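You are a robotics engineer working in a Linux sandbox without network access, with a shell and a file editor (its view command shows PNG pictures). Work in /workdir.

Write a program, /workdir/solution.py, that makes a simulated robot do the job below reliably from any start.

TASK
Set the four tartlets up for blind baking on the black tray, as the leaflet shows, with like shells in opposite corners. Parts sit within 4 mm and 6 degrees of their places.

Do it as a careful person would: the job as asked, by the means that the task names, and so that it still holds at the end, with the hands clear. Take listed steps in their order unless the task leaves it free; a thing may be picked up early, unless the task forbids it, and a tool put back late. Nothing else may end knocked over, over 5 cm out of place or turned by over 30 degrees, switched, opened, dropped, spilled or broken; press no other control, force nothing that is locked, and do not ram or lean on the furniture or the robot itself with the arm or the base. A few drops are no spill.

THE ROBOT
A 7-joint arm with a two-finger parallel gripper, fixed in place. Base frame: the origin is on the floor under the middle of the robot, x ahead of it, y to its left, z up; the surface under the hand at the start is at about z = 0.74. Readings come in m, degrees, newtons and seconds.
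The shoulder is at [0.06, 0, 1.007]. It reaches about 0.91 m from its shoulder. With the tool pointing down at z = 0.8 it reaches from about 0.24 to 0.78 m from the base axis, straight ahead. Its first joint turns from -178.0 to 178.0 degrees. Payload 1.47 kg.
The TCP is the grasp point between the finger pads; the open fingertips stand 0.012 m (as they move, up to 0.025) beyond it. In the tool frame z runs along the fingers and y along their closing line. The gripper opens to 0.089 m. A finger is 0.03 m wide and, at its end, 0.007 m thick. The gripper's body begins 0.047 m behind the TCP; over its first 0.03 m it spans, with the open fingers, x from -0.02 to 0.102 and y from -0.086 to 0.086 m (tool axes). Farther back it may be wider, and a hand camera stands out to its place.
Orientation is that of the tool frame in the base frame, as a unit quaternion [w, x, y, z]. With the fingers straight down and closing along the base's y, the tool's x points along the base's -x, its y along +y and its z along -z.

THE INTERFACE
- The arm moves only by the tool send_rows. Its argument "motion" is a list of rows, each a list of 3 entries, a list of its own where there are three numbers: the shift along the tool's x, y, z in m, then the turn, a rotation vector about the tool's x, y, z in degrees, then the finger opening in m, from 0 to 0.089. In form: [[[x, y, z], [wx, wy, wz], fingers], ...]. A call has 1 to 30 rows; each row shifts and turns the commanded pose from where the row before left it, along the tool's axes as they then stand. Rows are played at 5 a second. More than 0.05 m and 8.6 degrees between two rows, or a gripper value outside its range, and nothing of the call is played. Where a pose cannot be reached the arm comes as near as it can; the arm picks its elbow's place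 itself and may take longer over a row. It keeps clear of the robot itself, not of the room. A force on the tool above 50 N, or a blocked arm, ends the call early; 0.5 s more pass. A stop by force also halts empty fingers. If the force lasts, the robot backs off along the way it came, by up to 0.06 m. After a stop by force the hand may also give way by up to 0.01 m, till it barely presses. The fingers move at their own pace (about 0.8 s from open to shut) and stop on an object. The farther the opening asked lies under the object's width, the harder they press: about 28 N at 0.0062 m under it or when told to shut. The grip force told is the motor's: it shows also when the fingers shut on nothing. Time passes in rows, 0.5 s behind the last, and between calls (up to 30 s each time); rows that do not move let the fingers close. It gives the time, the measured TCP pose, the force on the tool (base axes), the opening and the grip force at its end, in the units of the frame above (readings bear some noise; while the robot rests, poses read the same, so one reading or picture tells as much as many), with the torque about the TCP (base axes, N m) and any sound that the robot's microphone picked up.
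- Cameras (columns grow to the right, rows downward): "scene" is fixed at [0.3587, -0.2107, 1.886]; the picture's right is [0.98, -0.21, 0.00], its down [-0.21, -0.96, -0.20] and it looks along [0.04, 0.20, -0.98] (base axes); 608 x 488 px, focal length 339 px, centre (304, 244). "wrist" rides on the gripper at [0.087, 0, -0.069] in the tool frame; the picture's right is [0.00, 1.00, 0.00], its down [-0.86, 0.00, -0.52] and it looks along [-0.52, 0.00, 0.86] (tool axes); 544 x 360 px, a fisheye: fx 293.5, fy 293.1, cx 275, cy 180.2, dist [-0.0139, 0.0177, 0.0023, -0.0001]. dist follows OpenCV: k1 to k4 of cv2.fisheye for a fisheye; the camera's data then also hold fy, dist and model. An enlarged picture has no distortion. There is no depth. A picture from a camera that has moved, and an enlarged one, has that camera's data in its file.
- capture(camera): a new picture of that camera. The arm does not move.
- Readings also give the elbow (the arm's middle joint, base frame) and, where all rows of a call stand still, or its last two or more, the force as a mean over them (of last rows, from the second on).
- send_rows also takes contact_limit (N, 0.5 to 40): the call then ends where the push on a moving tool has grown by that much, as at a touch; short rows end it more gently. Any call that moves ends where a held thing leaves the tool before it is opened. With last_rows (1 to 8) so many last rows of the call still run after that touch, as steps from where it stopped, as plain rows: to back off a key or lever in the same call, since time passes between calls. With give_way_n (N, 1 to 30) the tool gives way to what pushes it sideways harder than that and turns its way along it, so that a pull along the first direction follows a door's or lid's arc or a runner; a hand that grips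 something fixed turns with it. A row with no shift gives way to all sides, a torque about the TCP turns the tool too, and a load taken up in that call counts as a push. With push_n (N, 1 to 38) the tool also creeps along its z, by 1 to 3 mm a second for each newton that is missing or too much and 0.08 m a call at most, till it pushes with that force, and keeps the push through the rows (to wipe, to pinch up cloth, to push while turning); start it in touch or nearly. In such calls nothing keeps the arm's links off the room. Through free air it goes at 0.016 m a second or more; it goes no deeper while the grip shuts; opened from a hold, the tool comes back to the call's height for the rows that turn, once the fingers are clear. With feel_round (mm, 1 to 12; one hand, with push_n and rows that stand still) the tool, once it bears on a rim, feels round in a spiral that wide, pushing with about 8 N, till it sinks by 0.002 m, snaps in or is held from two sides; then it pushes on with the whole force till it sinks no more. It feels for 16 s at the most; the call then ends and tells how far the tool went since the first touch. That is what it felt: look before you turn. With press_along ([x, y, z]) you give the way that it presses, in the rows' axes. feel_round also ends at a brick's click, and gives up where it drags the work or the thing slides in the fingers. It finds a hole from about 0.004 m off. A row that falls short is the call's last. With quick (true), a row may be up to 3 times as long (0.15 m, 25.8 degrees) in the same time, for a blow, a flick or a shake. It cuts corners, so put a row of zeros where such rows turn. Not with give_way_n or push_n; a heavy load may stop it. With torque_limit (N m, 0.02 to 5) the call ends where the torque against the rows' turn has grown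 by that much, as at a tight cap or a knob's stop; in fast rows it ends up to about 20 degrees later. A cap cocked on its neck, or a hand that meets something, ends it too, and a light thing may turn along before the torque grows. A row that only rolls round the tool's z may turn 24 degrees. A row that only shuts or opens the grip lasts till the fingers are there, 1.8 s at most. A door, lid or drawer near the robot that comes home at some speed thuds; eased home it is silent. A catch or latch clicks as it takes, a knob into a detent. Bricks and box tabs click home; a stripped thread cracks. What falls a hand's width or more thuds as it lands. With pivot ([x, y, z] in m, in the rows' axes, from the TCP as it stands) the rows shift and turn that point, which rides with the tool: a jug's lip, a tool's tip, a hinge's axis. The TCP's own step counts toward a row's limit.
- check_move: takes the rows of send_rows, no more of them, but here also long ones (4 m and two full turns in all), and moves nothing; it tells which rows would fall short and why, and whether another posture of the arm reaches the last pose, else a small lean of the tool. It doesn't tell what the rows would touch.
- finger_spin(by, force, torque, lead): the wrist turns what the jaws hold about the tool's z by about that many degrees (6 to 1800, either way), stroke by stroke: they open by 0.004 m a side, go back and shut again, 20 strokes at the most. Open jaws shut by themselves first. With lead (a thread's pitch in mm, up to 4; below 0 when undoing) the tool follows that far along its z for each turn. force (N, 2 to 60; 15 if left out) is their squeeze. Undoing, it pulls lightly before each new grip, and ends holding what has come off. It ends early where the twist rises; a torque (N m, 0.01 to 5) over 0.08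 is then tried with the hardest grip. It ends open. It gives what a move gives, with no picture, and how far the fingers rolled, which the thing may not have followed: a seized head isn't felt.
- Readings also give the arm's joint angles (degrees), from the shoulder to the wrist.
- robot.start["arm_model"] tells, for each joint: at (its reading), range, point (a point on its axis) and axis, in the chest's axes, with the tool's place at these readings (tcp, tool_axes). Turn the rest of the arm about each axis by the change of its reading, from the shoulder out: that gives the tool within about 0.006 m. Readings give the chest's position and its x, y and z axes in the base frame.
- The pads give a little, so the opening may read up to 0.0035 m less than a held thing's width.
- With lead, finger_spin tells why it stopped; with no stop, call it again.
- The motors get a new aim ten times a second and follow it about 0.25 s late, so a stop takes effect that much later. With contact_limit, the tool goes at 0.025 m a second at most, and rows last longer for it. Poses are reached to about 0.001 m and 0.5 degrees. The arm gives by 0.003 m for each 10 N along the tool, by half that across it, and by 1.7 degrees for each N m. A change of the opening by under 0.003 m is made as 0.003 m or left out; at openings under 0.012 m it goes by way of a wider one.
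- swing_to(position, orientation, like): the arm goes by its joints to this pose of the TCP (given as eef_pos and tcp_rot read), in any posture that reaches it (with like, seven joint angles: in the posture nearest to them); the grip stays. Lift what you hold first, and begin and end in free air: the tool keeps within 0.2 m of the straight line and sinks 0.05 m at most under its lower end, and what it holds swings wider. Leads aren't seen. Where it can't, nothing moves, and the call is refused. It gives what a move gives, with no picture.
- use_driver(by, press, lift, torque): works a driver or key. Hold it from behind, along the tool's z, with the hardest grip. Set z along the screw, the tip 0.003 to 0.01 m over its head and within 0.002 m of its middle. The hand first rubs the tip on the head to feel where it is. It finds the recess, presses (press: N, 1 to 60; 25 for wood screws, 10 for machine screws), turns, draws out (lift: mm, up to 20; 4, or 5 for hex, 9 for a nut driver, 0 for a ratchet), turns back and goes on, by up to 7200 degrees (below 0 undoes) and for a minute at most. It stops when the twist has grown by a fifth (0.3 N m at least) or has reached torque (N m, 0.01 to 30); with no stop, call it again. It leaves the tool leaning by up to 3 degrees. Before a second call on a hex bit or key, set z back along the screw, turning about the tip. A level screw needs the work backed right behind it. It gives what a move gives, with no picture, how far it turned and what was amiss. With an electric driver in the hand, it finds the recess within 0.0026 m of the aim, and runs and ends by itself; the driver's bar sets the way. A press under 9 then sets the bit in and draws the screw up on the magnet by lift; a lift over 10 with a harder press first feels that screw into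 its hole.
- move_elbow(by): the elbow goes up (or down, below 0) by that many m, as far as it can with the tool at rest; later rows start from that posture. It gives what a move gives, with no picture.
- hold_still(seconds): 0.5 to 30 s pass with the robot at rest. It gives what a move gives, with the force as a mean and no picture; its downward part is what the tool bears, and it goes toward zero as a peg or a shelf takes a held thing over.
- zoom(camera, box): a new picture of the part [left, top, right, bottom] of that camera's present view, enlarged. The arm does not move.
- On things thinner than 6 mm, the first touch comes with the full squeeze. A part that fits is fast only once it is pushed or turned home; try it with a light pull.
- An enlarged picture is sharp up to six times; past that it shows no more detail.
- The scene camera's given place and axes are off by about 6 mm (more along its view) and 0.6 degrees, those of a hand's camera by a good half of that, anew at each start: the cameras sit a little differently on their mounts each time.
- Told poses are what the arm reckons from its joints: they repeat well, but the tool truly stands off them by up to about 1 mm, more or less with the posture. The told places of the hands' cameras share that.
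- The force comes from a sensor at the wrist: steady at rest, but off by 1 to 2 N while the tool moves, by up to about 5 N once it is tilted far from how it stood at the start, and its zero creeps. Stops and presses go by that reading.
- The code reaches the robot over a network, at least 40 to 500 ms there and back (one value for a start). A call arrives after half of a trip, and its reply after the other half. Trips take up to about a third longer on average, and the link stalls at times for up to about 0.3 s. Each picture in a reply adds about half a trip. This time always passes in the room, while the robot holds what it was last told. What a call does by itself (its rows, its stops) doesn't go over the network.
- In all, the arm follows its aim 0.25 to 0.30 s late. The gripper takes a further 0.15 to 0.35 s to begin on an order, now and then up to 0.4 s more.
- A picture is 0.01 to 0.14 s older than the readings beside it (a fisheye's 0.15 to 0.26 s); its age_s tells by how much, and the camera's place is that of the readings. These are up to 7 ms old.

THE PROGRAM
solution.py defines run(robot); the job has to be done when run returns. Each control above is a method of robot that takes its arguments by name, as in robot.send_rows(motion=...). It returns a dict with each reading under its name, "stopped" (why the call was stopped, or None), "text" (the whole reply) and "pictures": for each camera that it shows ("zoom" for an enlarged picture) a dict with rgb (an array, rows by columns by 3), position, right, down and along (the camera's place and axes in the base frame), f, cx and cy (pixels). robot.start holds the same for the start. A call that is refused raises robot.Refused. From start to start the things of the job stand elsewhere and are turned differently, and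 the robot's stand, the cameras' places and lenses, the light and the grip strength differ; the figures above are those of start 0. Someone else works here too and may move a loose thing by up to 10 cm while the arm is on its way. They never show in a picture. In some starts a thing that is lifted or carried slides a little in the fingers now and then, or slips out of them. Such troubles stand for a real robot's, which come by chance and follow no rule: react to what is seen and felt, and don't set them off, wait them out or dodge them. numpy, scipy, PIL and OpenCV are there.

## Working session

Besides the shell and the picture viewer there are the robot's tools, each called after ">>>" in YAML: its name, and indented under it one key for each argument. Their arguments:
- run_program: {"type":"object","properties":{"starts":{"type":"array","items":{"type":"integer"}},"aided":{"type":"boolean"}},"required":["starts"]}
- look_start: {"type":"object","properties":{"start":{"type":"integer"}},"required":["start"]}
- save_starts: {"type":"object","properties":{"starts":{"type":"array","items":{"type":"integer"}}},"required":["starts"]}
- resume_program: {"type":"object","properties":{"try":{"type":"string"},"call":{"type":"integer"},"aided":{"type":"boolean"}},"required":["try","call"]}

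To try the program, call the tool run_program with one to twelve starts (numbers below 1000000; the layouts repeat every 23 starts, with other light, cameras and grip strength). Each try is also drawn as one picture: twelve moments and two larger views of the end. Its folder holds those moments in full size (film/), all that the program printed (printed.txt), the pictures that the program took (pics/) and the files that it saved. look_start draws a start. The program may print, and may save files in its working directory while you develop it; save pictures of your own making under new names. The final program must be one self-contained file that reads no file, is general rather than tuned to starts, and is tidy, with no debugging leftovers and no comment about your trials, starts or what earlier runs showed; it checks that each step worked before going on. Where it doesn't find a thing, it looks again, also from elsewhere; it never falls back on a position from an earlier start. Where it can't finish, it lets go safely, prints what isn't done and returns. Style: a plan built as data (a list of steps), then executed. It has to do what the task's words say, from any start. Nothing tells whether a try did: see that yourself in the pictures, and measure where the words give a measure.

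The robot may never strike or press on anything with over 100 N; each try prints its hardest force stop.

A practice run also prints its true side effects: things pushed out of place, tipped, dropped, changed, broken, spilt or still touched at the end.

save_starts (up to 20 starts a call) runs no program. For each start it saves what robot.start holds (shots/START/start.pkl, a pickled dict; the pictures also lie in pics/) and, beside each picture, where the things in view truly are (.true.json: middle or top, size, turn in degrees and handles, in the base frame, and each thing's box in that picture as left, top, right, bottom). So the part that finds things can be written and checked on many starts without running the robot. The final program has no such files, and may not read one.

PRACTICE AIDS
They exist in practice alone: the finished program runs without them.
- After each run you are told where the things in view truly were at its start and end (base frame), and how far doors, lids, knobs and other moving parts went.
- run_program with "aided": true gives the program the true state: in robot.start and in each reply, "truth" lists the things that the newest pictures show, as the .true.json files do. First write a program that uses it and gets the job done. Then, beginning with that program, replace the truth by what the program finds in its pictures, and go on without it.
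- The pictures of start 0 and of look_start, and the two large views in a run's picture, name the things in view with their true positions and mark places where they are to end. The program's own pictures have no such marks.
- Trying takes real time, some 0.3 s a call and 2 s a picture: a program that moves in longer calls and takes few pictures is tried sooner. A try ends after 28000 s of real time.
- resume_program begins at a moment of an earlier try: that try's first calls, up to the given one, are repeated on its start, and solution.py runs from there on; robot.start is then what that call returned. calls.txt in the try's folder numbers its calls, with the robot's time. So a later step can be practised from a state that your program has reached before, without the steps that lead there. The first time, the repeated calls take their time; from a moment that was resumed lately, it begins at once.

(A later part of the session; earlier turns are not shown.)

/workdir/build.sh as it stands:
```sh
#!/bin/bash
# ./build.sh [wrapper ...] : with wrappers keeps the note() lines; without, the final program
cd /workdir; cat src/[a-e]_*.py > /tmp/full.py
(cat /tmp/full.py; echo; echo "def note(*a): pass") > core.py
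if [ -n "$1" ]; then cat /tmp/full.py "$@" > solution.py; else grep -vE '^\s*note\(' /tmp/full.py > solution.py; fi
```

View /tmp/m.png

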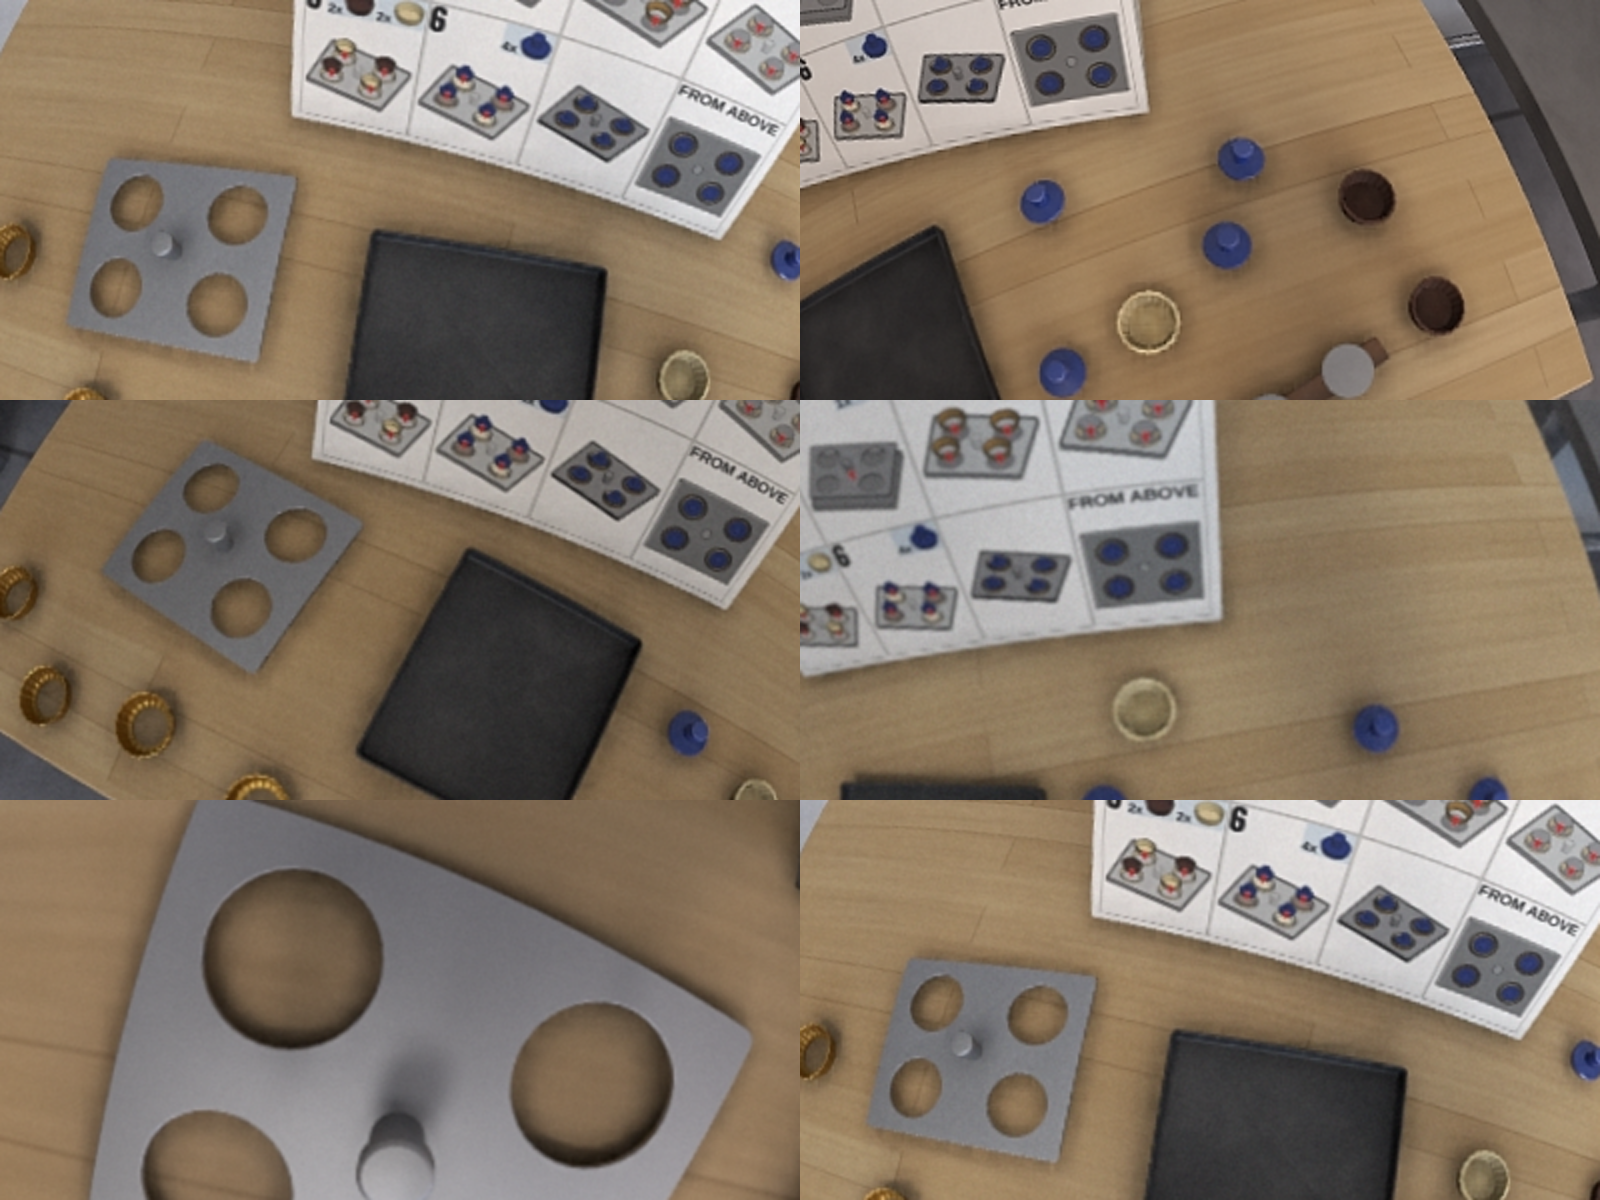

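>>> run_program:
  starts: [17,18,19,20,21,22]

```text
start 17: the program ran to its end; ended at 585 s after 272 calls; force stops 0; side effects: none; picture: runs/034_start17/film.png
truly, at the start (base frame, m): baking tray middle [0.576, 0.094, 0.749], turned -87.0 degrees; tin frame middle [0.571, 0.404, 0.76], turned 139.0 degrees; fluted tin middle [0.371, 0.427, 0.749], turned 64.0 degrees; fluted tin middle [0.395, 0.297, 0.749], turned 89.0 degrees; fluted tin middle [0.39, 0.595, 0.749], turned -137.0 degrees; fluted tin middle [0.407, 0.198, 0.749], turned -19.0 degrees; loose bottom middle [0.414, -0.095, 0.755], turned -96.0 degrees; loose bottom middle [0.406, -0.171, 0.755], turned -96.0 degrees; loose bottom middle [0.397, -0.246, 0.755], turned -96.0 degrees; loose bottom middle [0.389, -0.322, 0.755], turned -96.0 degrees; plain tartlet shell middle [0.579, -0.263, 0.749], turned -172.0 degrees; cocoa tartlet shell middle [0.425, 0.071, 0.749], turned -175.0 degrees; cocoa tartlet shell middle [0.648, -0.117, 0.749], turned -26.0 degrees; plain tartlet shell middle [0.542, -0.167, 0.749], turned -155.0 degrees; pie weight middle [0.565, -0.061, 0.757], turned 170.0 degrees; pie weight middle [0.491, -0.3, 0.757], turned -156.0 degrees
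truly, at the end (base frame, m): baking tray middle [0.576, 0.094, 0.749], turned -87.0 degrees; tin frame middle [0.577, 0.094, 0.764], turned 93.0 degrees; fluted tin middle [0.62, 0.044, 0.753], turned 22.0 degrees; fluted tin middle [0.538, 0.041, 0.753], turned 57.0 degrees; fluted tin middle [0.614, 0.148, 0.753], turned -177.0 degrees; fluted tin middle [0.532, 0.143, 0.753], turned -50.0 degrees; loose bottom middle [0.532, 0.142, 0.747], turned -20.0 degrees; loose bottom middle [0.538, 0.04, 0.747], turned -16.0 degrees; loose bottom middle [0.62, 0.044, 0.747], turned -16.0 degrees; plain tartlet shell middle [0.614, 0.148, 0.756], turned -124.0 degrees; cocoa tartlet shell middle [0.532, 0.144, 0.756], turned -178.0 degrees; cocoa tartlet shell middle [0.62, 0.044, 0.756], turned -13.0 degrees; plain tartlet shell middle [0.538, 0.04, 0.756], turned -123.0 degrees; pie weight middle [0.532, 0.146, 0.768], turned -168.0 degrees; pie weight middle [0.538, 0.041, 0.768], turned -123.0 degrees; pie weight middle [0.614, 0.148, 0.768], turned 105.0 degrees
pie weight into corner (-1, 1): the pie weight is out of sight
the four tartlets are set up

start 18: the program ran to its end; ended at 542 s after 276 calls; force stops 0; side effects: tartlet shell2 broken; picture: runs/034_start18/film.png
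truly, at the start (base frame, m): baking tray middle [0.579, 0.016, 0.749], turned -93.0 degrees; tin frame middle [0.547, 0.301, 0.76], turned 79.0 degrees; fluted tin middle [0.39, 0.236, 0.749], turned -8.0 degrees; fluted tin middle [0.409, 0.037, 0.749], turned 90.0 degrees; fluted tin middle [0.499, 0.522, 0.749], turned 153.0 degrees; fluted tin middle [0.387, 0.126, 0.749], turned -117.0 degrees; loose bottom middle [0.368, -0.112, 0.755], turned -85.0 degrees; loose bottom middle [0.374, -0.188, 0.755], turned -85.0 degrees; loose bottom middle [0.38, -0.264, 0.755], turned -85.0 degrees; loose bottom middle [0.386, -0.339, 0.755], turned -85.0 degrees; plain tartlet shell middle [0.517, -0.158, 0.749], turned 139.0 degrees; cocoa tartlet shell middle [0.506, -0.247, 0.749], turned -134.0 degrees; cocoa tartlet shell middle [0.575, -0.44, 0.749], turned -20.0 degrees; plain tartlet shell middle [0.611, -0.158, 0.749], turned -22.0 degrees; pie weight middle [0.445, -0.043, 0.757], turned -87.0 degrees; pie weight middle [0.759, -0.395, 0.757], turned -73.0 degrees
truly, at the end (base frame, m): baking tray middle [0.579, 0.016, 0.749], turned -93.0 degrees; tin frame middle [0.58, 0.017, 0.764], turned 88.0 degrees; fluted tin middle [0.62, -0.038, 0.753], turned -38.0 degrees; fluted tin middle [0.536, -0.034, 0.753], turned 86.0 degrees; fluted tin middle [0.622, 0.066, 0.753], turned 104.0 degrees; fluted tin middle [0.54, 0.07, 0.753], turned -147.0 degrees; loose bottom middle [0.619, -0.039, 0.747], turned -19.0 degrees; loose bottom middle [0.623, 0.066, 0.747], turned -2.0 degrees; plain tartlet shell middle [0.536, -0.034, 0.757], turned 160.0 degrees; cocoa tartlet shell middle [0.541, 0.069, 0.757], turned -110.0 degrees; cocoa tartlet shell middle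 [0.588, -0.039, 0.77], turned 11.0 degrees; plain tartlet shell middle [0.611, -0.158, 0.749], turned -22.0 degrees; pie weight middle [0.445, -0.043, 0.757], turned -87.0 degrees; pie weight middle [0.759, -0.395, 0.757], turned -73.0 degrees; pie weight middle [0.454, -0.344, 0.757], turned -72.0 degrees; pie weight middle [0.693, -0.171, 0.757], turned 29.0 degrees
cocoa shell into corner (-1, -1): the cocoa shell lies turned
cocoa shell into corner (-1, -1): the hand was stopped in row 7: the held thing left the tool; the commanded pose is now the measured one
cocoa shell into corner (-1, -1): the cocoa shell is not where it was seen
cocoa shell into corner (-1, -1): the cocoa shell lies otherwise than it seemed
cocoa shell into corner (-1, -1): the fingers met something on the way to the cocoa shell
cocoa shell into corner (-1, -1): the cocoa shell lies otherwise than it seemed
cocoa shell into corner (-1, -1): the fingers met something on the way to the cocoa shell
cocoa shell into corner (-1, -1): the cocoa shell lies otherwise than it seemed
cocoa shell into corner (-1, -1): the fingers met something on the way to the cocoa shell
cocoa shell into corner (-1, -1): the cocoa shell lies otherwise than it seemed
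cocoa shell into corner (-1, -1): the fingers met something on the way to the cocoa shell
cocoa shell into corner (-1, -1): the fingers did not close on the cocoa shell
stopping: cocoa shell into corner (-1, -1) failed 12 times
not done: cocoa shell into corner (-1, -1); plain shell into corner (1, -1); pie weight into corner (1, 1); pie weight into corner (-1, 1); pie weight into corner (-1, -1); pie weight into corner (1, -1)

start 19: the program ran to its end; ended at 797 s after 341 calls; force stops 0; side effects: none; picture: runs/034_start19/film.png
truly, at the start (base frame, m): baking tray middle [0.393, 0.449, 0.749], turned -45.0 degrees; tin frame middle [0.268, 0.652, 0.76], turned -49.0 degrees; fluted tin middle [0.112, 0.763, 0.749], turned -121.0 degrees; fluted tin middle [0.151, 0.478, 0.749], turned -60.0 degrees; fluted tin middle [0.064, 0.59, 0.749], turned -20.0 degrees; fluted tin middle [0.203, 0.41, 0.749], turned -130.0 degrees; loose bottom middle [0.45, 0.209, 0.755], turned -50.0 degrees; loose bottom middle [0.499, 0.151, 0.755], turned -50.0 degrees; loose bottom middle [0.548, 0.092, 0.755], turned -50.0 degrees; loose bottom middle [0.596, 0.034, 0.755], turned -50.0 degrees; plain tartlet shell middle [0.51, 0.303, 0.749], turned 24.0 degrees; cocoa tartlet shell middle [0.627, 0.319, 0.749], turned 131.0 degrees; cocoa tartlet shell middle [0.679, 0.079, 0.749], turned -16.0 degrees; plain tartlet shell middle [0.838, 0.27, 0.749], turned -173.0 degrees; pie weight middle [0.306, 0.325, 0.757], turned -97.0 degrees; pie weight middle [0.333, 0.213, 0.757], turned -126.0 degrees
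truly, at the end (base frame, m): baking tray middle [0.393, 0.449, 0.749], turned -45.0 degrees; tin frame middle [0.393, 0.449, 0.764], turned -45.0 degrees; fluted tin middle [0.384, 0.515, 0.753], turned -154.0 degrees; fluted tin middle [0.4, 0.383, 0.753], turned -81.0 degrees; fluted tin middle [0.458, 0.44, 0.753], turned -63.0 degrees; fluted tin middle [0.327, 0.456, 0.753], turned -152.0 degrees; loose bottom middle [0.458, 0.44, 0.747], turned 39.0 degrees; loose bottom middle [0.384, 0.516, 0.747], turned 47.0 degrees; plain tartlet shell middle [0.4, 0.383, 0.756], turned 44.0 degrees; cocoa tartlet shell middle [0.459, 0.44, 0.756], turned 153.0 degrees; cocoa tartlet shell middle [0.326, 0.457, 0.756], turned 27.0 degrees; plain tartlet shell middle [0.385, 0.515, 0.756], turned -134.0 degrees; pie weight middle [0.4, 0.384, 0.768], turned -102.0 degrees; pie weight middle [0.327, 0.457, 0.768], turned -105.0 degrees; pie weight middle [0.458, 0.441, 0.768], turned 100.0 degrees; pie weight middle [0.384, 0.515, 0.768], turned -167.0 degrees
tin into corner (1, 1): the tin lies turned
tin into corner (-1, 1): the tin lies otherwise than it seemed
tin into corner (-1, 1): the tin is not where it was seen
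loose bottom into corner (-1, -1): the loose bottom lies tilted
the four tartlets are set up

start 20: the program ran to its end; ended at 75 s after 55 calls; force stops 0; side effects: none; picture: runs/034_start20/film.png
truly, at the start (base frame, m): baking tray middle [0.455, -0.356, 0.749], turned 86.0 degrees; tin frame middle [0.713, -0.221, 0.76], turned -35.0 degrees; fluted tin middle [0.522, -0.039, 0.749], turned -145.0 degrees; fluted tin middle [0.477, -0.116, 0.749], turned -131.0 degrees; fluted tin middle [0.764, -0.012, 0.749], turned 130.0 degrees; fluted tin middle [0.374, -0.154, 0.749], turned -139.0 degrees; loose bottom middle [0.172, -0.36, 0.755], turned -132.0 degrees; loose bottom middle [0.12, -0.416, 0.755], turned -132.0 degrees; loose bottom middle [0.069, -0.472, 0.755], turned -132.0 degrees; loose bottom middle [0.018, -0.528, 0.755], turned -132.0 degrees; plain tartlet shell middle [0.216, -0.447, 0.749], turned 107.0 degrees; cocoa tartlet shell middle [0.282, -0.577, 0.749], turned 63.0 degrees; cocoa tartlet shell middle [0.023, -0.704, 0.749], turned 56.0 degrees; plain tartlet shell middle [0.245, -0.256, 0.749], turned -167.0 degrees; pie weight middle [0.304, -0.49, 0.757], turned -16.0 degrees; pie weight middle [0.14, -0.623, 0.757], turned -54.0 degrees
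truly, at the end (base frame, m): baking tray middle [0.455, -0.356, 0.749], turned 86.0 degrees; tin frame middle [0.713, -0.221, 0.76], turned -35.0 degrees; fluted tin middle [0.522, -0.039, 0.749], turned -145.0 degrees; fluted tin middle [0.477, -0.116, 0.749], turned -131.0 degrees; fluted tin middle [0.764, -0.012, 0.749], turned 130.0 degrees; fluted tin middle [0.374, -0.154, 0.749], turned -139.0 degrees; loose bottom middle [0.172, -0.36, 0.755], turned -132.0 degrees; loose bottom middle [0.12, -0.416, 0.755], turned -132.0 degrees; loose bottom middle [0.069, -0.472, 0.755], turned -132.0 degrees; loose bottom middle [0.018, -0.528, 0.755], turned -132.0 degrees; plain tartlet shell middle [0.216, -0.447, 0.749], turned 107.0 degrees; cocoa tartlet shell middle [0.282, -0.577, 0.749], turned 63.0 degrees; cocoa tartlet shell middle [0.023, -0.704, 0.749], turned 56.0 degrees; plain tartlet shell middle [0.245, -0.256, 0.749], turned -167.0 degrees; pie weight middle [0.304, -0.49, 0.757], turned -16.0 degrees; pie weight middle [0.14, -0.623, 0.757], turned -54.0 degrees
looking again: no loose bottom is to be seen on the rail
looking again: no loose bottom is to be seen on the rail
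looking again: no loose bottom is to be seen on the rail
stopping: the table could not be made out
not done: frame into the tray; tin into corner (1, 1); tin into corner (-1, 1); tin into corner (-1, -1); tin into corner (1, -1); loose bottom into corner (1, 1); loose bottom into corner (-1, 1); loose bottom into corner (-1, -1); loose bottom into corner (1, -1); cocoa shell into corner (1, 1); plain shell into corner (-1, 1); cocoa shell into corner (-1, -1); plain shell into corner (1, -1); pie weight into corner (1, 1); pie weight into corner (-1, 1); pie weight into corner (-1, -1); pie weight into corner (1, -1)

start 21: the program ran to its end; ended at 594 s after 292 calls; force stops 0; side effects: none; picture: runs/034_start21/film.png
truly, at the start (base frame, m): baking tray middle [0.556, 0.14, 0.749], turned -80.0 degrees; tin frame middle [0.606, 0.388, 0.76], turned -173.0 degrees; fluted tin middle [0.387, 0.532, 0.749], turned -90.0 degrees; fluted tin middle [0.388, 0.444, 0.749], turned 121.0 degrees; fluted tin middle [0.495, 0.569, 0.749], turned 12.0 degrees; fluted tin middle [0.382, 0.216, 0.749], turned -153.0 degrees; loose bottom middle [0.396, -0.039, 0.755], turned -89.0 degrees; loose bottom middle [0.397, -0.115, 0.755], turned -89.0 degrees; loose bottom middle [0.399, -0.191, 0.755], turned -89.0 degrees; loose bottom middle [0.401, -0.267, 0.755], turned -89.0 degrees; plain tartlet shell middle [0.571, -0.149, 0.749], turned 122.0 degrees; cocoa tartlet shell middle [0.623, -0.047, 0.749], turned -9.0 degrees; cocoa tartlet shell middle [0.473, -0.105, 0.749], turned 165.0 degrees; plain tartlet shell middle [0.566, -0.407, 0.749], turned 96.0 degrees; pie weight middle [0.546, -0.026, 0.757], turned -149.0 degrees; pie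 weight middle [0.659, -0.158, 0.757], turned -154.0 degrees
truly, at the end (base frame, m): baking tray middle [0.556, 0.14, 0.749], turned -80.0 degrees; tin frame middle [0.556, 0.14, 0.764], turned 100.0 degrees; fluted tin middle [0.606, 0.095, 0.753], turned -133.0 degrees; fluted tin middle [0.525, 0.081, 0.753], turned 82.0 degrees; fluted tin middle [0.588, 0.198, 0.753], turned -26.0 degrees; fluted tin middle [0.508, 0.183, 0.753], turned 170.0 degrees; loose bottom middle [0.606, 0.095, 0.747], turned 1.0 degrees; plain tartlet shell middle [0.525, 0.082, 0.756], turned 154.0 degrees; cocoa tartlet shell middle [0.605, 0.095, 0.756], turned 9.0 degrees; cocoa tartlet shell middle [0.508, 0.184, 0.756], turned -170.0 degrees; plain tartlet shell middle [0.588, 0.197, 0.756], turned 154.0 degrees; pie weight middle [0.525, 0.082, 0.768], turned -135.0 degrees; pie weight middle [0.606, 0.095, 0.768], turned -128.0 degrees; pie weight middle [0.588, 0.198, 0.768], turned -49.0 degrees; pie weight middle [0.508, 0.184, 0.768], turned 157.0 degrees; wooden rest middle [0.398, -0.154, 0.747], turned -89.0 degrees
tin into corner (1, -1): the hand was stopped in row 13: the held thing left the tool; the commanded pose is now the measured one
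the four tartlets are set up

start 22: the program ran to its end; ended at 585 s after 259 calls; force stops 0; side effects: none; picture: runs/034_start22/film.png
truly, at the start (base frame, m): baking tray middle [0.372, 0.442, 0.749], turned 51.0 degrees; tin frame middle [0.203, 0.627, 0.76], turned -150.0 degrees; fluted tin middle [0.221, 0.348, 0.749], turned 109.0 degrees; fluted tin middle [0.068, 0.518, 0.749], turned -46.0 degrees; fluted tin middle [0.048, 0.718, 0.749], turned 79.0 degrees; fluted tin middle [0.106, 0.418, 0.749], turned -43.0 degrees; loose bottom middle [0.363, 0.219, 0.755], turned -52.0 degrees; loose bottom middle [0.409, 0.159, 0.755], turned -52.0 degrees; loose bottom middle [0.456, 0.099, 0.755], turned -52.0 degrees; loose bottom middle [0.502, 0.039, 0.755], turned -52.0 degrees; plain tartlet shell middle [0.608, 0.246, 0.749], turned 7.0 degrees; cocoa tartlet shell middle [0.476, 0.331, 0.749], turned -176.0 degrees; cocoa tartlet shell middle [0.656, 0.062, 0.749], turned -39.0 degrees; plain tartlet shell middle [0.513, 0.221, 0.749], turned 28.0 degrees; pie weight middle [0.277, 0.251, 0.757], turned -35.0 degrees; pie weight middle [0.576, 0.153, 0.757], turned 35.0 degrees
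truly, at the end (base frame, m): baking tray middle [0.372, 0.442, 0.749], turned 51.0 degrees; tin frame middle [0.373, 0.443, 0.764], turned -129.0 degrees; fluted tin middle [0.373, 0.508, 0.753], turned 105.0 degrees; fluted tin middle [0.373, 0.376, 0.753], turned -93.0 degrees; fluted tin middle [0.438, 0.458, 0.753], turned 34.0 degrees; fluted tin middle [0.308, 0.428, 0.753], turned -73.0 degrees; loose bottom middle [0.373, 0.507, 0.747], turned 41.0 degrees; loose bottom middle [0.437, 0.458, 0.747], turned 33.0 degrees; plain tartlet shell middle [0.437, 0.458, 0.756], turned 34.0 degrees; cocoa tartlet shell middle [0.373, 0.509, 0.756], turned -164.0 degrees; cocoa tartlet shell middle [0.373, 0.376, 0.756], turned -3.0 degrees; plain tartlet shell middle [0.308, 0.427, 0.756], turned 70.0 degrees; pie weight middle [0.374, 0.509, 0.768], turned -26.0 degrees; pie weight middle [0.308, 0.428, 0.768], turned 75.0 degrees; pie weight middle [0.437, 0.457, 0.768], turned -65.0 degrees; pie weight middle [0.372, 0.377, 0.768], turned 154.0 degrees
the four tartlets are set up
```

```bash
cd /workdir; python ends.py <<'E'
17 | 576 94 -87 | 577 94 93 | 620 44 22 538 41 57 614 148 -177 532 143 -50 | 614 148 -124 532 144 -178c 620 44 -13c 538 40 -123 | 532 146 538 41 614 148
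19 | 393 449 -45 | 393 449 -45 | 384 515 -154 400 383 -81 458 440 -63 327 456 -152 | 400 383 44 459 440 153c 326 457 27c 385 515 -134 | 400 384 327 457 458 441 384 515
21 | 556 140 -80 | 556 140 100 | 606 95 -133 525 81 82 588 198 -26 508 183 170 | 525 82 154 605 95 9c 508 184 -170c 588 197 154 | 525 82 606 95 588 198 508 184
22 | 372 442 51 | 373 443 -129 | 373 508 105 373 376 -93 438 458 34 308 428 -73 | 437 458 34 373 509 -164c 373 376 -3c 308 427 70 | 374 509 308 428 437 457 372 377
E
ls runs/034_start18/pics/*.png | sed 's/.*\///' | tail -52 | tr '\n' ' '; echo; sed -n 195,240p runs/034_start18/calls.txt | tr '\n' ';'; cat mont.py
```

```text
17: frame 1.0mm/0deg | tins 1.1mm/1deg n=4 | shells 0.4mm/2deg n=4 | cocoa [1, 1] | weights 2.2mm n=3
19: frame 0.0mm/0deg | tins 1.4mm/1deg n=4 | shells 1.3mm/1deg n=4 | cocoa [1, 1] | weights 1.2mm n=4
21: frame 0.0mm/0deg | tins 1.8mm/2deg n=4 | shells 1.5mm/1deg n=4 | cocoa [1, 1] | weights 1.4mm n=4
22: frame 1.4mm/0deg | tins 2.0mm/2deg n=4 | shells 1.9mm/1deg n=4 | cocoa [1, 1] | weights 1.5mm n=4
128_wrist.png 131_zoom.png 137_zoom.png 142_zoom.png 148_zoom.png 154_zoom.png 159_zoom.png 161_zoom.png 167_zoom.png 173_zoom.png 175_zoom.png 181_zoom.png 186_zoom.png 188_wrist.png 190_zoom.png 196_zoom.png 202_zoom.png 204_zoom.png 209_zoom.png 215_zoom.png 217_zoom.png 224_zoom.png 229_zoom.png 232_wrist.png 234_zoom.png 236_zoom.png 242_wrist.png 245_wrist.png 247_zoom.png 250_wrist.png 252_wrist.png 254_zoom.png 258_wrist.png 260_zoom.png 265_wrist.png 267_wrist.png 269_zoom.png 273_wrist.png 275_zoom.png 280_wrist.png 282_wrist.png 284_zoom.png 288_wrist.png 290_zoom.png 295_wrist.png 297_wrist.png 299_zoom.png 303_wrist.png 305_zoom.png 310_wrist.png 312_wrist.png 314_zoom.png 
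195 387.8 s send_rows;196 387.9 s zoom;197 391.2 s send_rows;198 391.2 s zoom;199 394.9 s send_rows;200 397.5 s send_rows;201 399.7 s send_rows;202 401.6 s send_rows;203 404.2 s send_rows;204 404.2 s capture;205 406.8 s send_rows;206 406.8 s capture;207 410.4 s send_rows;208 410.5 s zoom;209 414.1 s send_rows;210 417.3 s send_rows;211 417.4 s capture;212 420.2 s send_rows;213 420.2 s capture;214 423.9 s send_rows;215 424.0 s zoom;216 427.5 s send_rows;217 430.9 s send_rows;218 430.9 s capture;219 434.2 s send_rows;220 434.2 s zoom;221 437.5 s send_rows;222 439.1 s send_rows;223 440.7 s send_rows;224 443.3 s send_rows;225 443.3 s capture;226 446.0 s send_rows;227 446.1 s capture;228 449.9 s send_rows;229 450.0 s zoom;230 453.3 s send_rows;231 456.9 s send_rows;232 457.0 s capture;233 460.7 s send_rows;234 460.8 s zoom;235 464.2 s send_rows;236 466.0 s send_rows;237 467.5 s send_rows;238 470.2 s send_rows;239 470.2 s capture;240 472.6 s send_rows;import sys, cv2, numpy as np
def mont(files, out, cols=3, w=None):
    ims=[cv2.imread(f) if isinstance(f,str) else f for f in files]
    if w: ims=[cv2.resize(i,(w,int(i.shape[0]*w/i.shape[1])),interpolation=cv2.INTER_AREA) for i in ims]
    H=max(i.shape[0] for i in ims); W=max(i.shape[1] for i in ims)
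    rows=(len(ims)+cols-1)//cols
    M=np.zeros((rows*H,cols*W,3),np.uint8)
    for k,i in enumerate(ims):
        M[k//cols*H:k//cols*H+i.shape[0],k%cols*W:k%cols*W+i.shape[1]]=i
    cv2.imwrite(out,M)
if __name__=='__main__':
    mont(sys.argv[4:],sys.argv[1],int(sys.argv[2]),int(sys.argv[3]) or None)
```

View /workdir/runs/034_start20/film.png

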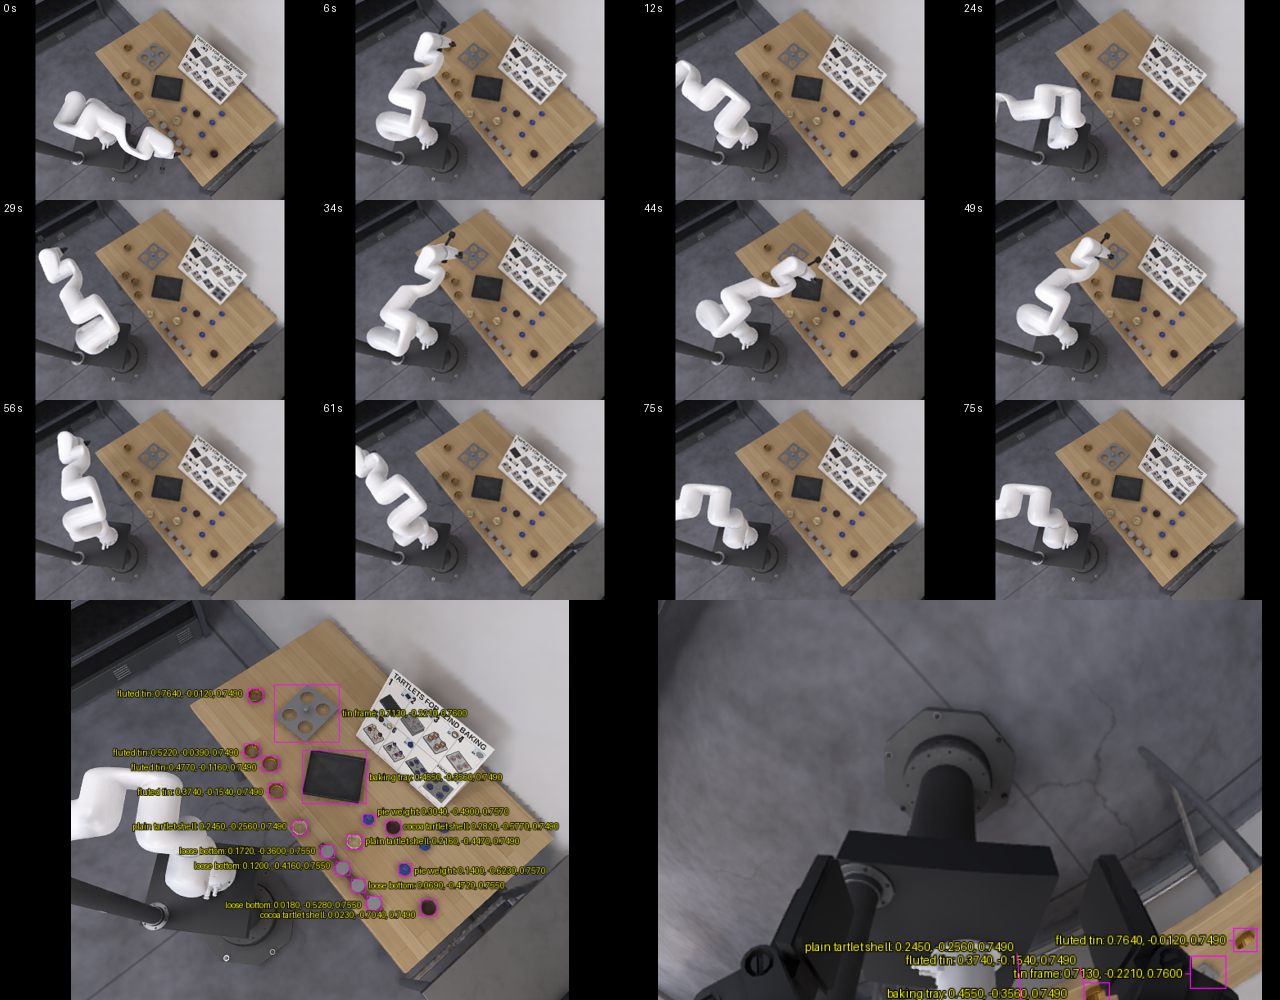

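```bash
cd /workdir/runs/034_start18/pics && python ../../../mont.py /tmp/m.png 4 450 217_zoom.png 224_zoom.png 229_zoom.png 234_zoom.png 236_zoom.png 242_wrist.png 247_zoom.png 250_wrist.png 254_zoom.png 260_zoom.png 269_zoom.png 275_zoom.png 284_zoom.png 299_zoom.png 305_zoom.png 314_zoom.png
```

```text
(no output)
```

View /tmp/m.png

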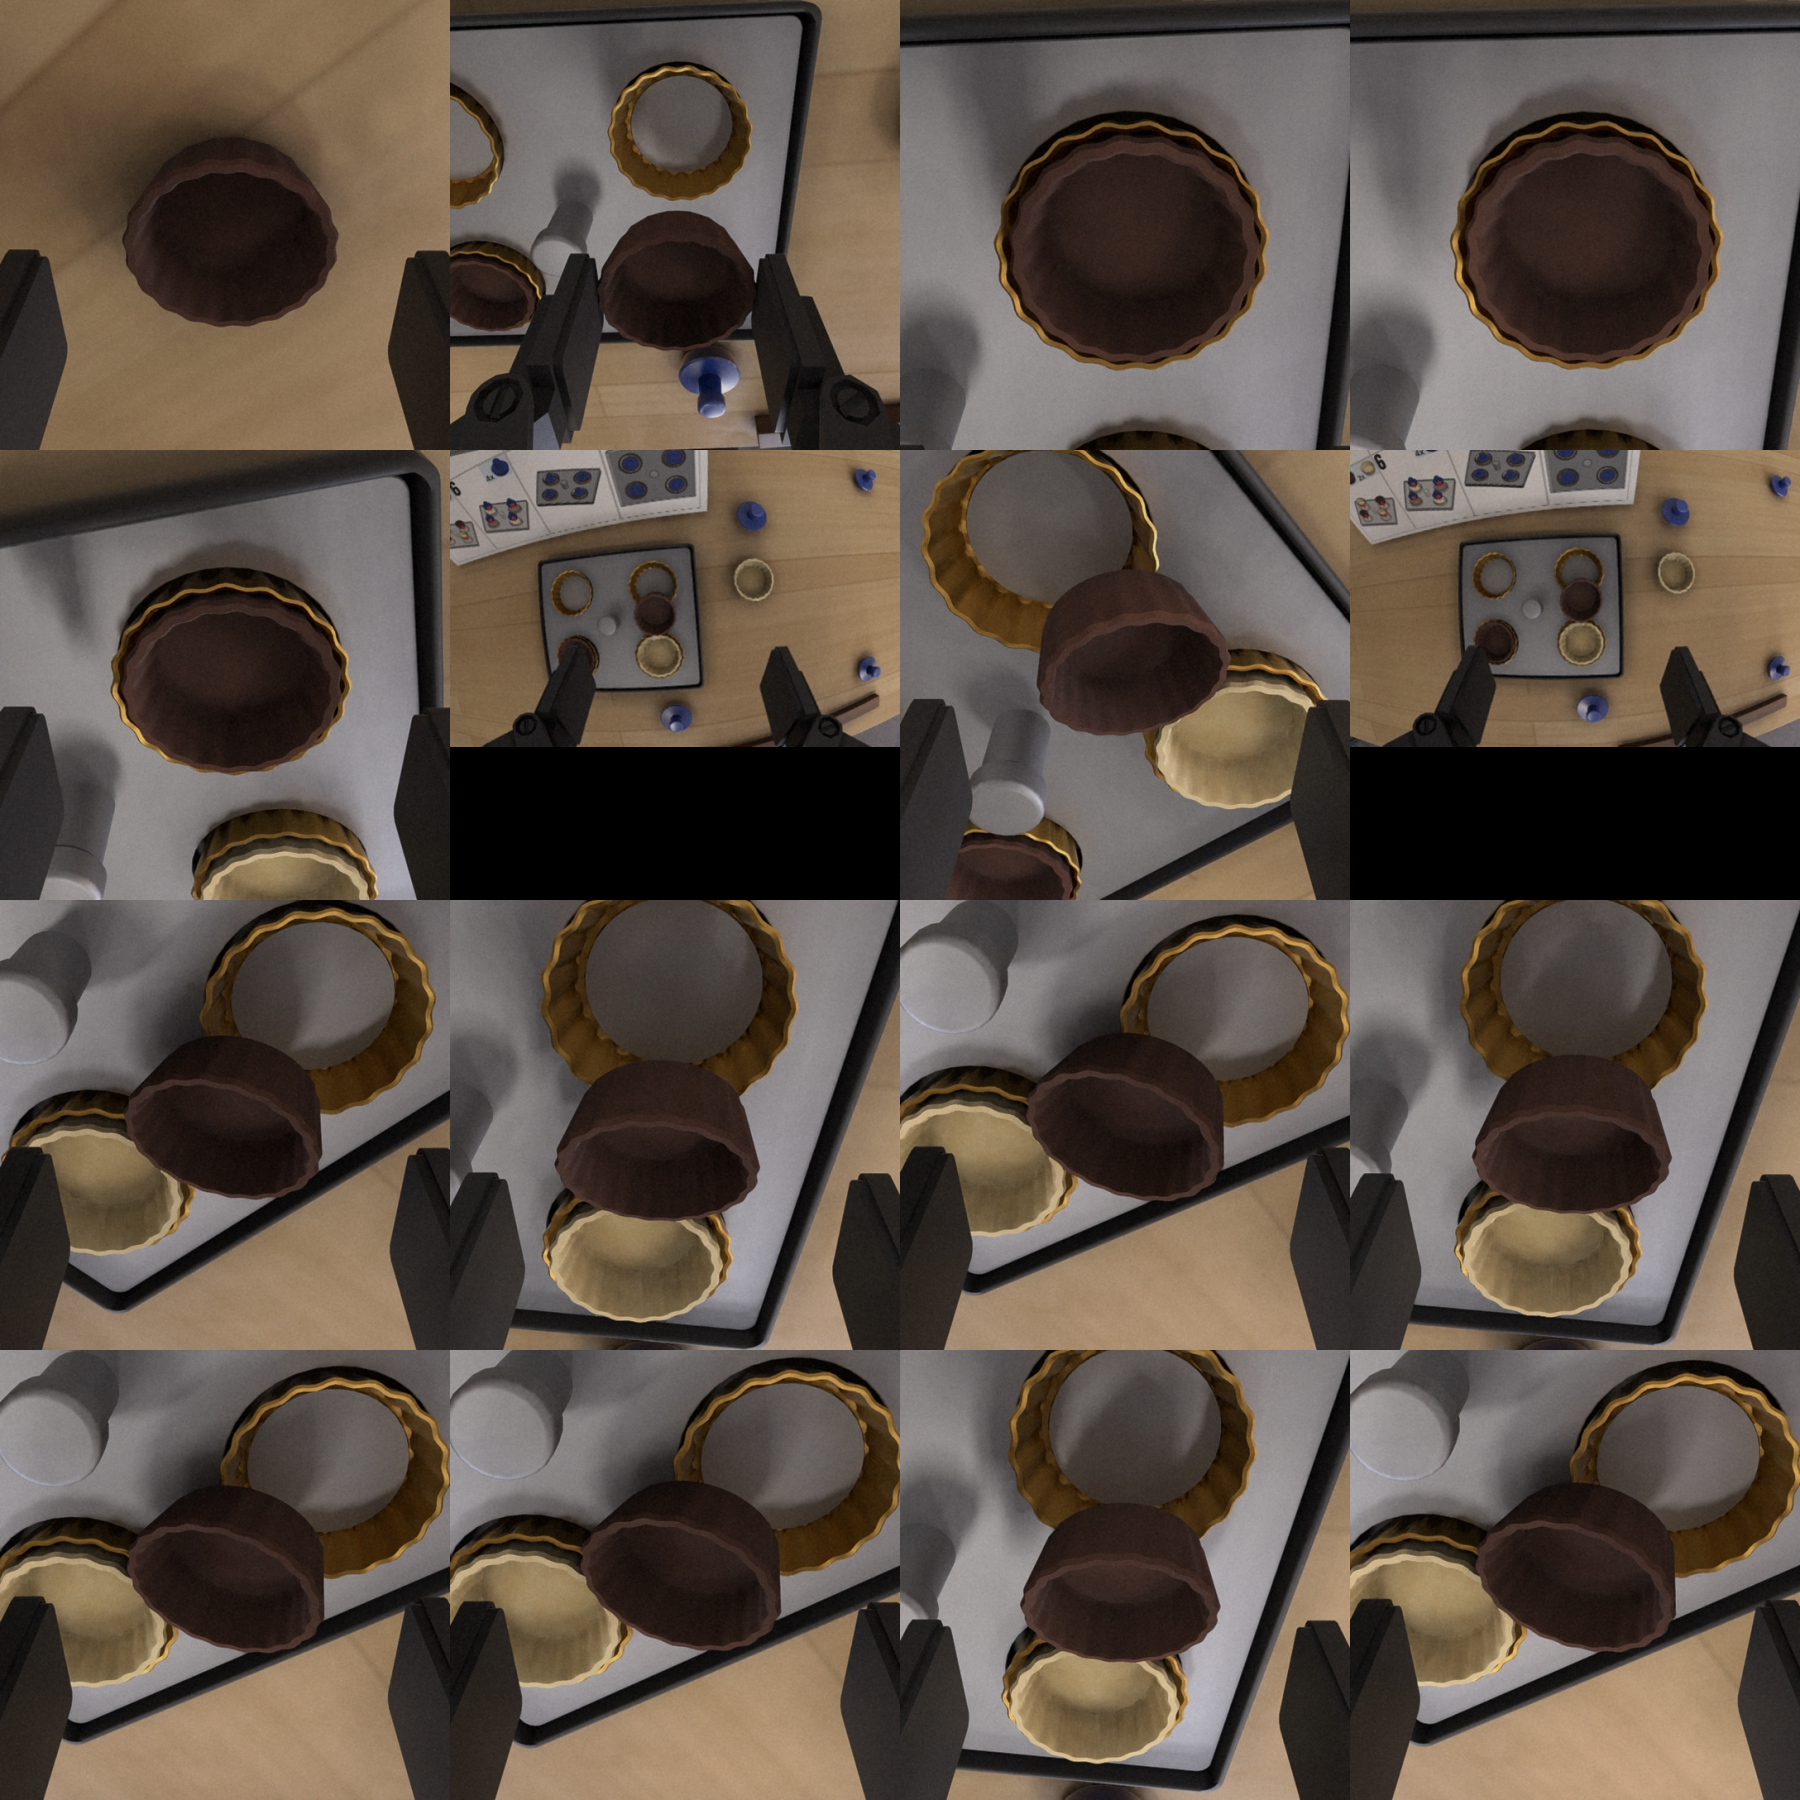

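```bash
cd /workdir && cat dev.py cfg0.py; cat exp7.py; ./build.sh dev.py cfg0.py
```

```text
# ---- development wrapper (not part of the final program)
import pickle as _pickle, sys as _sys
class _Logged:
    def __init__(s, robot): s._r = robot; s.start = robot.start; s.Refused = robot.Refused; s.n = 0; s.out = open('trace.txt', 'w'); s.truth = None; s.last = robot.start
    def __getattr__(s, name):
        f = getattr(s._r, name)
        def call(**kw):
            r = f(**kw); s.n += 1
            if 'truth' in r: s.truth = r['truth']
            if 'eef_pos' in r:
                s.last = r
                o = ''
                if s.truth and r['gripper_force'] > 2:
                    things = s.truth['things'] if isinstance(s.truth, dict) else s.truth
                    x = min(things, key=lambda x: np.linalg.norm(np.subtract(x['centre'], r['eef_pos'])))
                    w, *v = r['tcp_rot']; rel = Rotation.from_quat([*v, w]).inv().apply(np.subtract(x['centre'], r['eef_pos']))
                    if np.linalg.norm(rel) < .06: o = f"IN {x['name'][:9]} {np.round(rel * 1000).astype(int)} tilt{x['tilt']}"
                s.out.write(f"{s.n} {_sys._getframe(3).f_code.co_name} {name} {len(kw.get('motion', []))} {o} t{r['time_s']} p{r['eef_pos']} F{r['ft_force']} T{r['wrist_torque']} o{r['opening']} g{r['gripper_force']} q{[int(q) for q in r['joint angles']]} {r['stopped'] or ''} {[l for l in r['text'].splitlines() if 'sound' in l or 'hear' in l] or ''}\n")
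            else: s.out.write(f"{s.n} {name}\n")
            s.out.flush()
            return r
        return call
_LOG = []; _ROBOT = None
def note(*a):
    _ROBOT.out.write('   # ' + ' '.join(np.array2string(np.round(x, 4), suppress_small=True, max_line_width=300) if isinstance(x, np.ndarray) else str(np.round(x, 4)) if isinstance(x, (np.ndarray, float)) else str(x) for x in a) + '\n'); _ROBOT.out.flush()
_view_init = View.__init__
def _init(self, picture, lens, tool=None, opening=None):
    _view_init(self, picture, lens, tool, opening); self.number = len(_LOG)
    p = dict(picture); p['rgb'] = cv2.imencode('.png', p['rgb'])[1]
    _LOG.append(dict(picture=p, wood=lens.wood, mount=lens.mount.copy(), tool=tool and (tool.at, tool.axes), opening=opening, call=_ROBOT.n, truth=_ROBOT.truth, fits=[]))
    note('view', self.number)
View.__init__ = _init
_refine = refine
def refine(view, thing, freedoms):
    t, q = _refine(view, thing, freedoms)
    if _QUIET: return t, q
    _LOG[view.number]['fits'].append(([k for k, v in globals().items() if v is t.kind][0], t.at, t.axes, len(freedoms), q, _sys._getframe(2).f_code.co_name))
    note('fit', view.number, t.kind.name, len(freedoms), t.at, 'yaw %.1f tilt %.1f q %.2f' % (t.yaw, t.tilt, q))
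    return t, q
_QUIET = []; _fit_free = fit_free
def fit_free(view, thing, span, heights, *more):
    _QUIET.append(1)
    try: t, q = _fit_free(view, thing, span, heights, *more)
    finally: _QUIET.pop()
    _LOG[view.number]['fits'].append(([k for k, v in globals().items() if v is t.kind][0], t.at, t.axes, 6, q, 'free'))
    note('free', view.number, t.kind.name, t.at, 'yaw %.1f tilt %.1f q %.2f' % (t.yaw, t.tilt, q))
    return t, q
class _P(_pickle.Pickler):
    def persistent_id(s, o): return next((k for k, v in globals().items() if v is o), None) if isinstance(o, Kind) else None
class _U(_pickle.Unpickler):
    def persistent_load(s, k): return globals()[k]
import io as _io
_STATES = {}; _carry = Job.carry_out
def _carry_out(self, step):
    pack = lambda t: t and (t.kind, t.at, t.axes); sc = self.scene; b = _io.BytesIO()
    _P(b).dump(dict(wood=self.hand.lens.wood, mount=self.hand.lens.mount, fixed=[pack(t) for t in (sc.tray, sc.rail, sc.leaflet)], loose=[pack(t) for t in sc.loose], placed=[(s.kind, s.corner, pack(t)) for s, t in sc.placed.items()]))
    _STATES[_ROBOT.n] = b.getvalue(); note('state at call', _ROBOT.n)
    return _carry(self, step)
Job.carry_out = _carry_out
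def _resume(robot, blob):
    shot = robot.capture(camera='wrist'); robot.start = dict(robot.hold_still(seconds=0.5), pictures=shot['pictures'])
    job = Job(robot); d = _U(_io.BytesIO(blob)).load(); job.hand.asked = round(job.hand.opening, 3)
    job.hand.lens = Lens.__new__(Lens); job.hand.lens.wood, job.hand.lens.mount = d['wood'], d['mount']
    sc = job.scene = Scene.__new__(Scene); sc.tray, sc.rail, sc.leaflet = (Thing(*t) for t in d['fixed']); sc.failed_grasps, sc.missed = [], []
    sc.loose = [Thing(*t) for t in d['loose']]; sc.placed = {Step(k, c): Thing(*t) for k, c, t in d['placed']}
    return job
_run = run
def run(robot):
    global _ROBOT
    _ROBOT = _Logged(robot)
    try: _run(_ROBOT)
    except Exception:
        import traceback; print(traceback.format_exc()[-600:]); _ROBOT.capture(camera='scene')
    finally: _pickle.dump(_LOG, open('views.pkl', 'wb')); _pickle.dump(_STATES, open('states.pkl', 'wb'))
SEED, RATE, KINDS = 0, 0, []

# random fault injection
_RNG = None; _FAULT = {}; _DONE = set(); _NOW = [None]
_co = Job.carry_out
def _co2(self, step):
    global _RNG
    if _RNG is None:
        _RNG = np.random.default_rng(int(abs(sum(_ROBOT.start['pictures']['scene']['rgb'][5].ravel().astype(int)))) + SEED)
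        for s in PLAN:
            if _RNG.random() < RATE: _FAULT[s] = str(_RNG.choice(KINDS if s.kind is not FRAME else [k for k in KINDS if k != 'tray']))
    _NOW[0] = _FAULT.get(step) if step not in _DONE else None; _NOW[1:] = [step]
    if _NOW[0] == 'tray':
        _DONE.add(step); t = self.scene.tray; print('INJECT tray')
        self.scene.move_tray(Thing(TRAY, t.at + turn(_RNG.uniform(120, 240))[:, 0] * .07, turn(t.yaw + 8)))
    return _co(self, step)
Job.carry_out = _co2
_tr = Job.travel
def _travel(self, goal, opening=None):
    if self.held and _NOW[0] in ('early', 'mid') and _sys._getframe(1).f_code.co_name.startswith('set_'):
        hand, kind = self.hand, _NOW[0]; _NOW[0] = None; _DONE.add(_NOW[1])
        up = hand.pose.shifted(UP * (_RNG.uniform(.02, .045) if kind == 'early' else TABLE + TRAVEL_HEIGHT - self.carried.at[2]))
        hand.move(up, pace=.03)
        share = _RNG.uniform(.1, 1)
        if kind == 'mid': hand.move(up.towards(goal.shifted(UP * (up.at[2] - goal.at[2])), share), pace=.03)
        hand.fingers(hand.opening + .006); print('INJECT', kind, np.round(share, 1), end=' ')
        raise Trouble('slip')
    return _tr(self, goal, opening)
Job.travel = _travel
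_ss = Job.sight_socket; _cr = Job.check_round; _lo = Job.lower
def _ss2(self, view, step):
    place = self._true = _ss(self, view, step)
    if _NOW[0] == 'offset':
        _NOW[0] = None; _DONE.add(step); d = _RNG.uniform(.004, .008); print('INJECT offset', step.kind.name, round(d * 1000), end=' ')
        return replace(place, at=place.at + turn(_RNG.uniform(0, 360))[:, 1] * d)
    return place
Job.sight_socket = _ss2
def _cr2(self, step, view, place):
    if _sys._getframe(1).f_code.co_name == 'set_round': place = self._true
    try: _cr(self, step, view, place)
    finally:
        if _ROBOT.truth:
            key = {TIN: 'fluted', BOTTOM: 'loose', WEIGHT: 'weight'}.get(step.kind, 'shell')
            x = min((x for x in _ROBOT.truth if key in x['name']), key=lambda x: apart(x['centre'], place.at), default=None)
            if x:
                note('TRUTH', x['name'], x['centre'], x['tilt'], step in self.scene.placed)
                if x['tilt'] > 2 and apart(x['centre'], place.at) < .03: print('[tilt', x['tilt'], 'ACCEPTED]' if step in self.scene.placed else 'caught]', end=' ')
Job.check_round = _cr2
_mt = Job.measure_tray
def _mt2(self, yaw=None):
    _mt(self, yaw)
    if _NOW[0] == 'offset' and _NOW[1].kind is FRAME and yaw is not None:
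        _NOW[0] = None; _DONE.add(_NOW[1]); print('INJECT frame offset'); self.scene.tray.at = self.scene.tray.at + turn(_RNG.uniform(0, 360))[:, 1] * .0035
Job.measure_tray = _mt2
_print = print
def print(*a, **k):
    _print(*[str(x).replace('into corner ', '').replace('the commanded pose is now the measured one', '')[:90] for x in a], **k); note('PRINT', *a)
_pr2 = print; _last = [None]
def print(*a, **k):
    s = ' '.join(map(str, a)); note('PRINT', s)
    if s.endswith(': slip'): return
    for x, y in (('into corner ', ''), ('INJECT ', '!'), ('is not where it was seen', 'NOTSEEN'), ('lies otherwise than it seemed', 'OTHER'), ('does not sit in its place', 'UNSEATED'), ('the fingers did not close on', 'NOGRIP')): s = s.replace(x, y)
    if s.startswith('!'): s += ' ' + _NOW[1].kind.name.split()[-1]
    elif ': ' in s and not s.startswith(('stop', 'not done', 'Trace')): s = s.split(': ', 1)[1]
    _print(s[:600 if s.startswith('Trace') else 70], end='; ')
```

>>> run_program:
  starts: [18]
  aided: true

```text
start 18: the program ran to its end; ended at 584 s after 291 calls; force stops 0; side effects: none; picture: runs/035_start18/film.png
truly, at the start (base frame, m): baking tray middle [0.579, 0.016, 0.749], turned -93.0 degrees; tin frame middle [0.547, 0.301, 0.76], turned 79.0 degrees; fluted tin middle [0.39, 0.236, 0.749], turned -8.0 degrees; fluted tin middle [0.409, 0.037, 0.749], turned 90.0 degrees; fluted tin middle [0.499, 0.522, 0.749], turned 153.0 degrees; fluted tin middle [0.387, 0.126, 0.749], turned -117.0 degrees; loose bottom middle [0.368, -0.112, 0.755], turned -85.0 degrees; loose bottom middle [0.374, -0.188, 0.755], turned -85.0 degrees; loose bottom middle [0.38, -0.264, 0.755], turned -85.0 degrees; loose bottom middle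 [0.386, -0.339, 0.755], turned -85.0 degrees; plain tartlet shell middle [0.517, -0.158, 0.749], turned 139.0 degrees; cocoa tartlet shell middle [0.506, -0.247, 0.749], turned -134.0 degrees; cocoa tartlet shell middle [0.575, -0.44, 0.749], turned -20.0 degrees; plain tartlet shell middle [0.611, -0.158, 0.749], turned -22.0 degrees; pie weight middle [0.445, -0.043, 0.757], turned -87.0 degrees; pie weight middle [0.759, -0.395, 0.757], turned -73.0 degrees
truly, at the end (base frame, m): baking tray middle [0.579, 0.016, 0.749], turned -93.0 degrees; tin frame middle [0.579, 0.016, 0.764], turned 87.0 degrees; fluted tin middle [0.617, -0.037, 0.753], turned -38.0 degrees; fluted tin middle [0.536, -0.034, 0.753], turned 86.0 degrees; fluted tin middle [0.622, 0.066, 0.753], turned 106.0 degrees; fluted tin middle [0.54, 0.07, 0.753], turned -146.0 degrees; loose bottom middle [0.618, -0.037, 0.747], turned -19.0 degrees; loose bottom middle [0.622, 0.066, 0.747], turned -13.0 degrees; plain tartlet shell middle [0.536, -0.034, 0.756], turned 159.0 degrees; cocoa tartlet shell middle [0.54, 0.069, 0.756], turned -110.0 degrees; cocoa tartlet shell middle [0.617, -0.038, 0.756], turned 15.0 degrees; plain tartlet shell middle [0.623, 0.066, 0.756], turned -4.0 degrees; pie weight middle [0.542, 0.07, 0.768], turned -69.0 degrees; pie weight middle [0.623, 0.066, 0.768], turned -38.0 degrees; pie weight middle [0.536, -0.034, 0.768], turned -35.0 degrees; pie weight middle [0.618, -0.038, 0.768], turned 110.0 degrees
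frame into the tray: the frame is not where it was seen
tin into corner (1, -1): the hand was stopped in row 13: the held thing left the tool; the commanded pose is now the measured one
the four tartlets are set up
```

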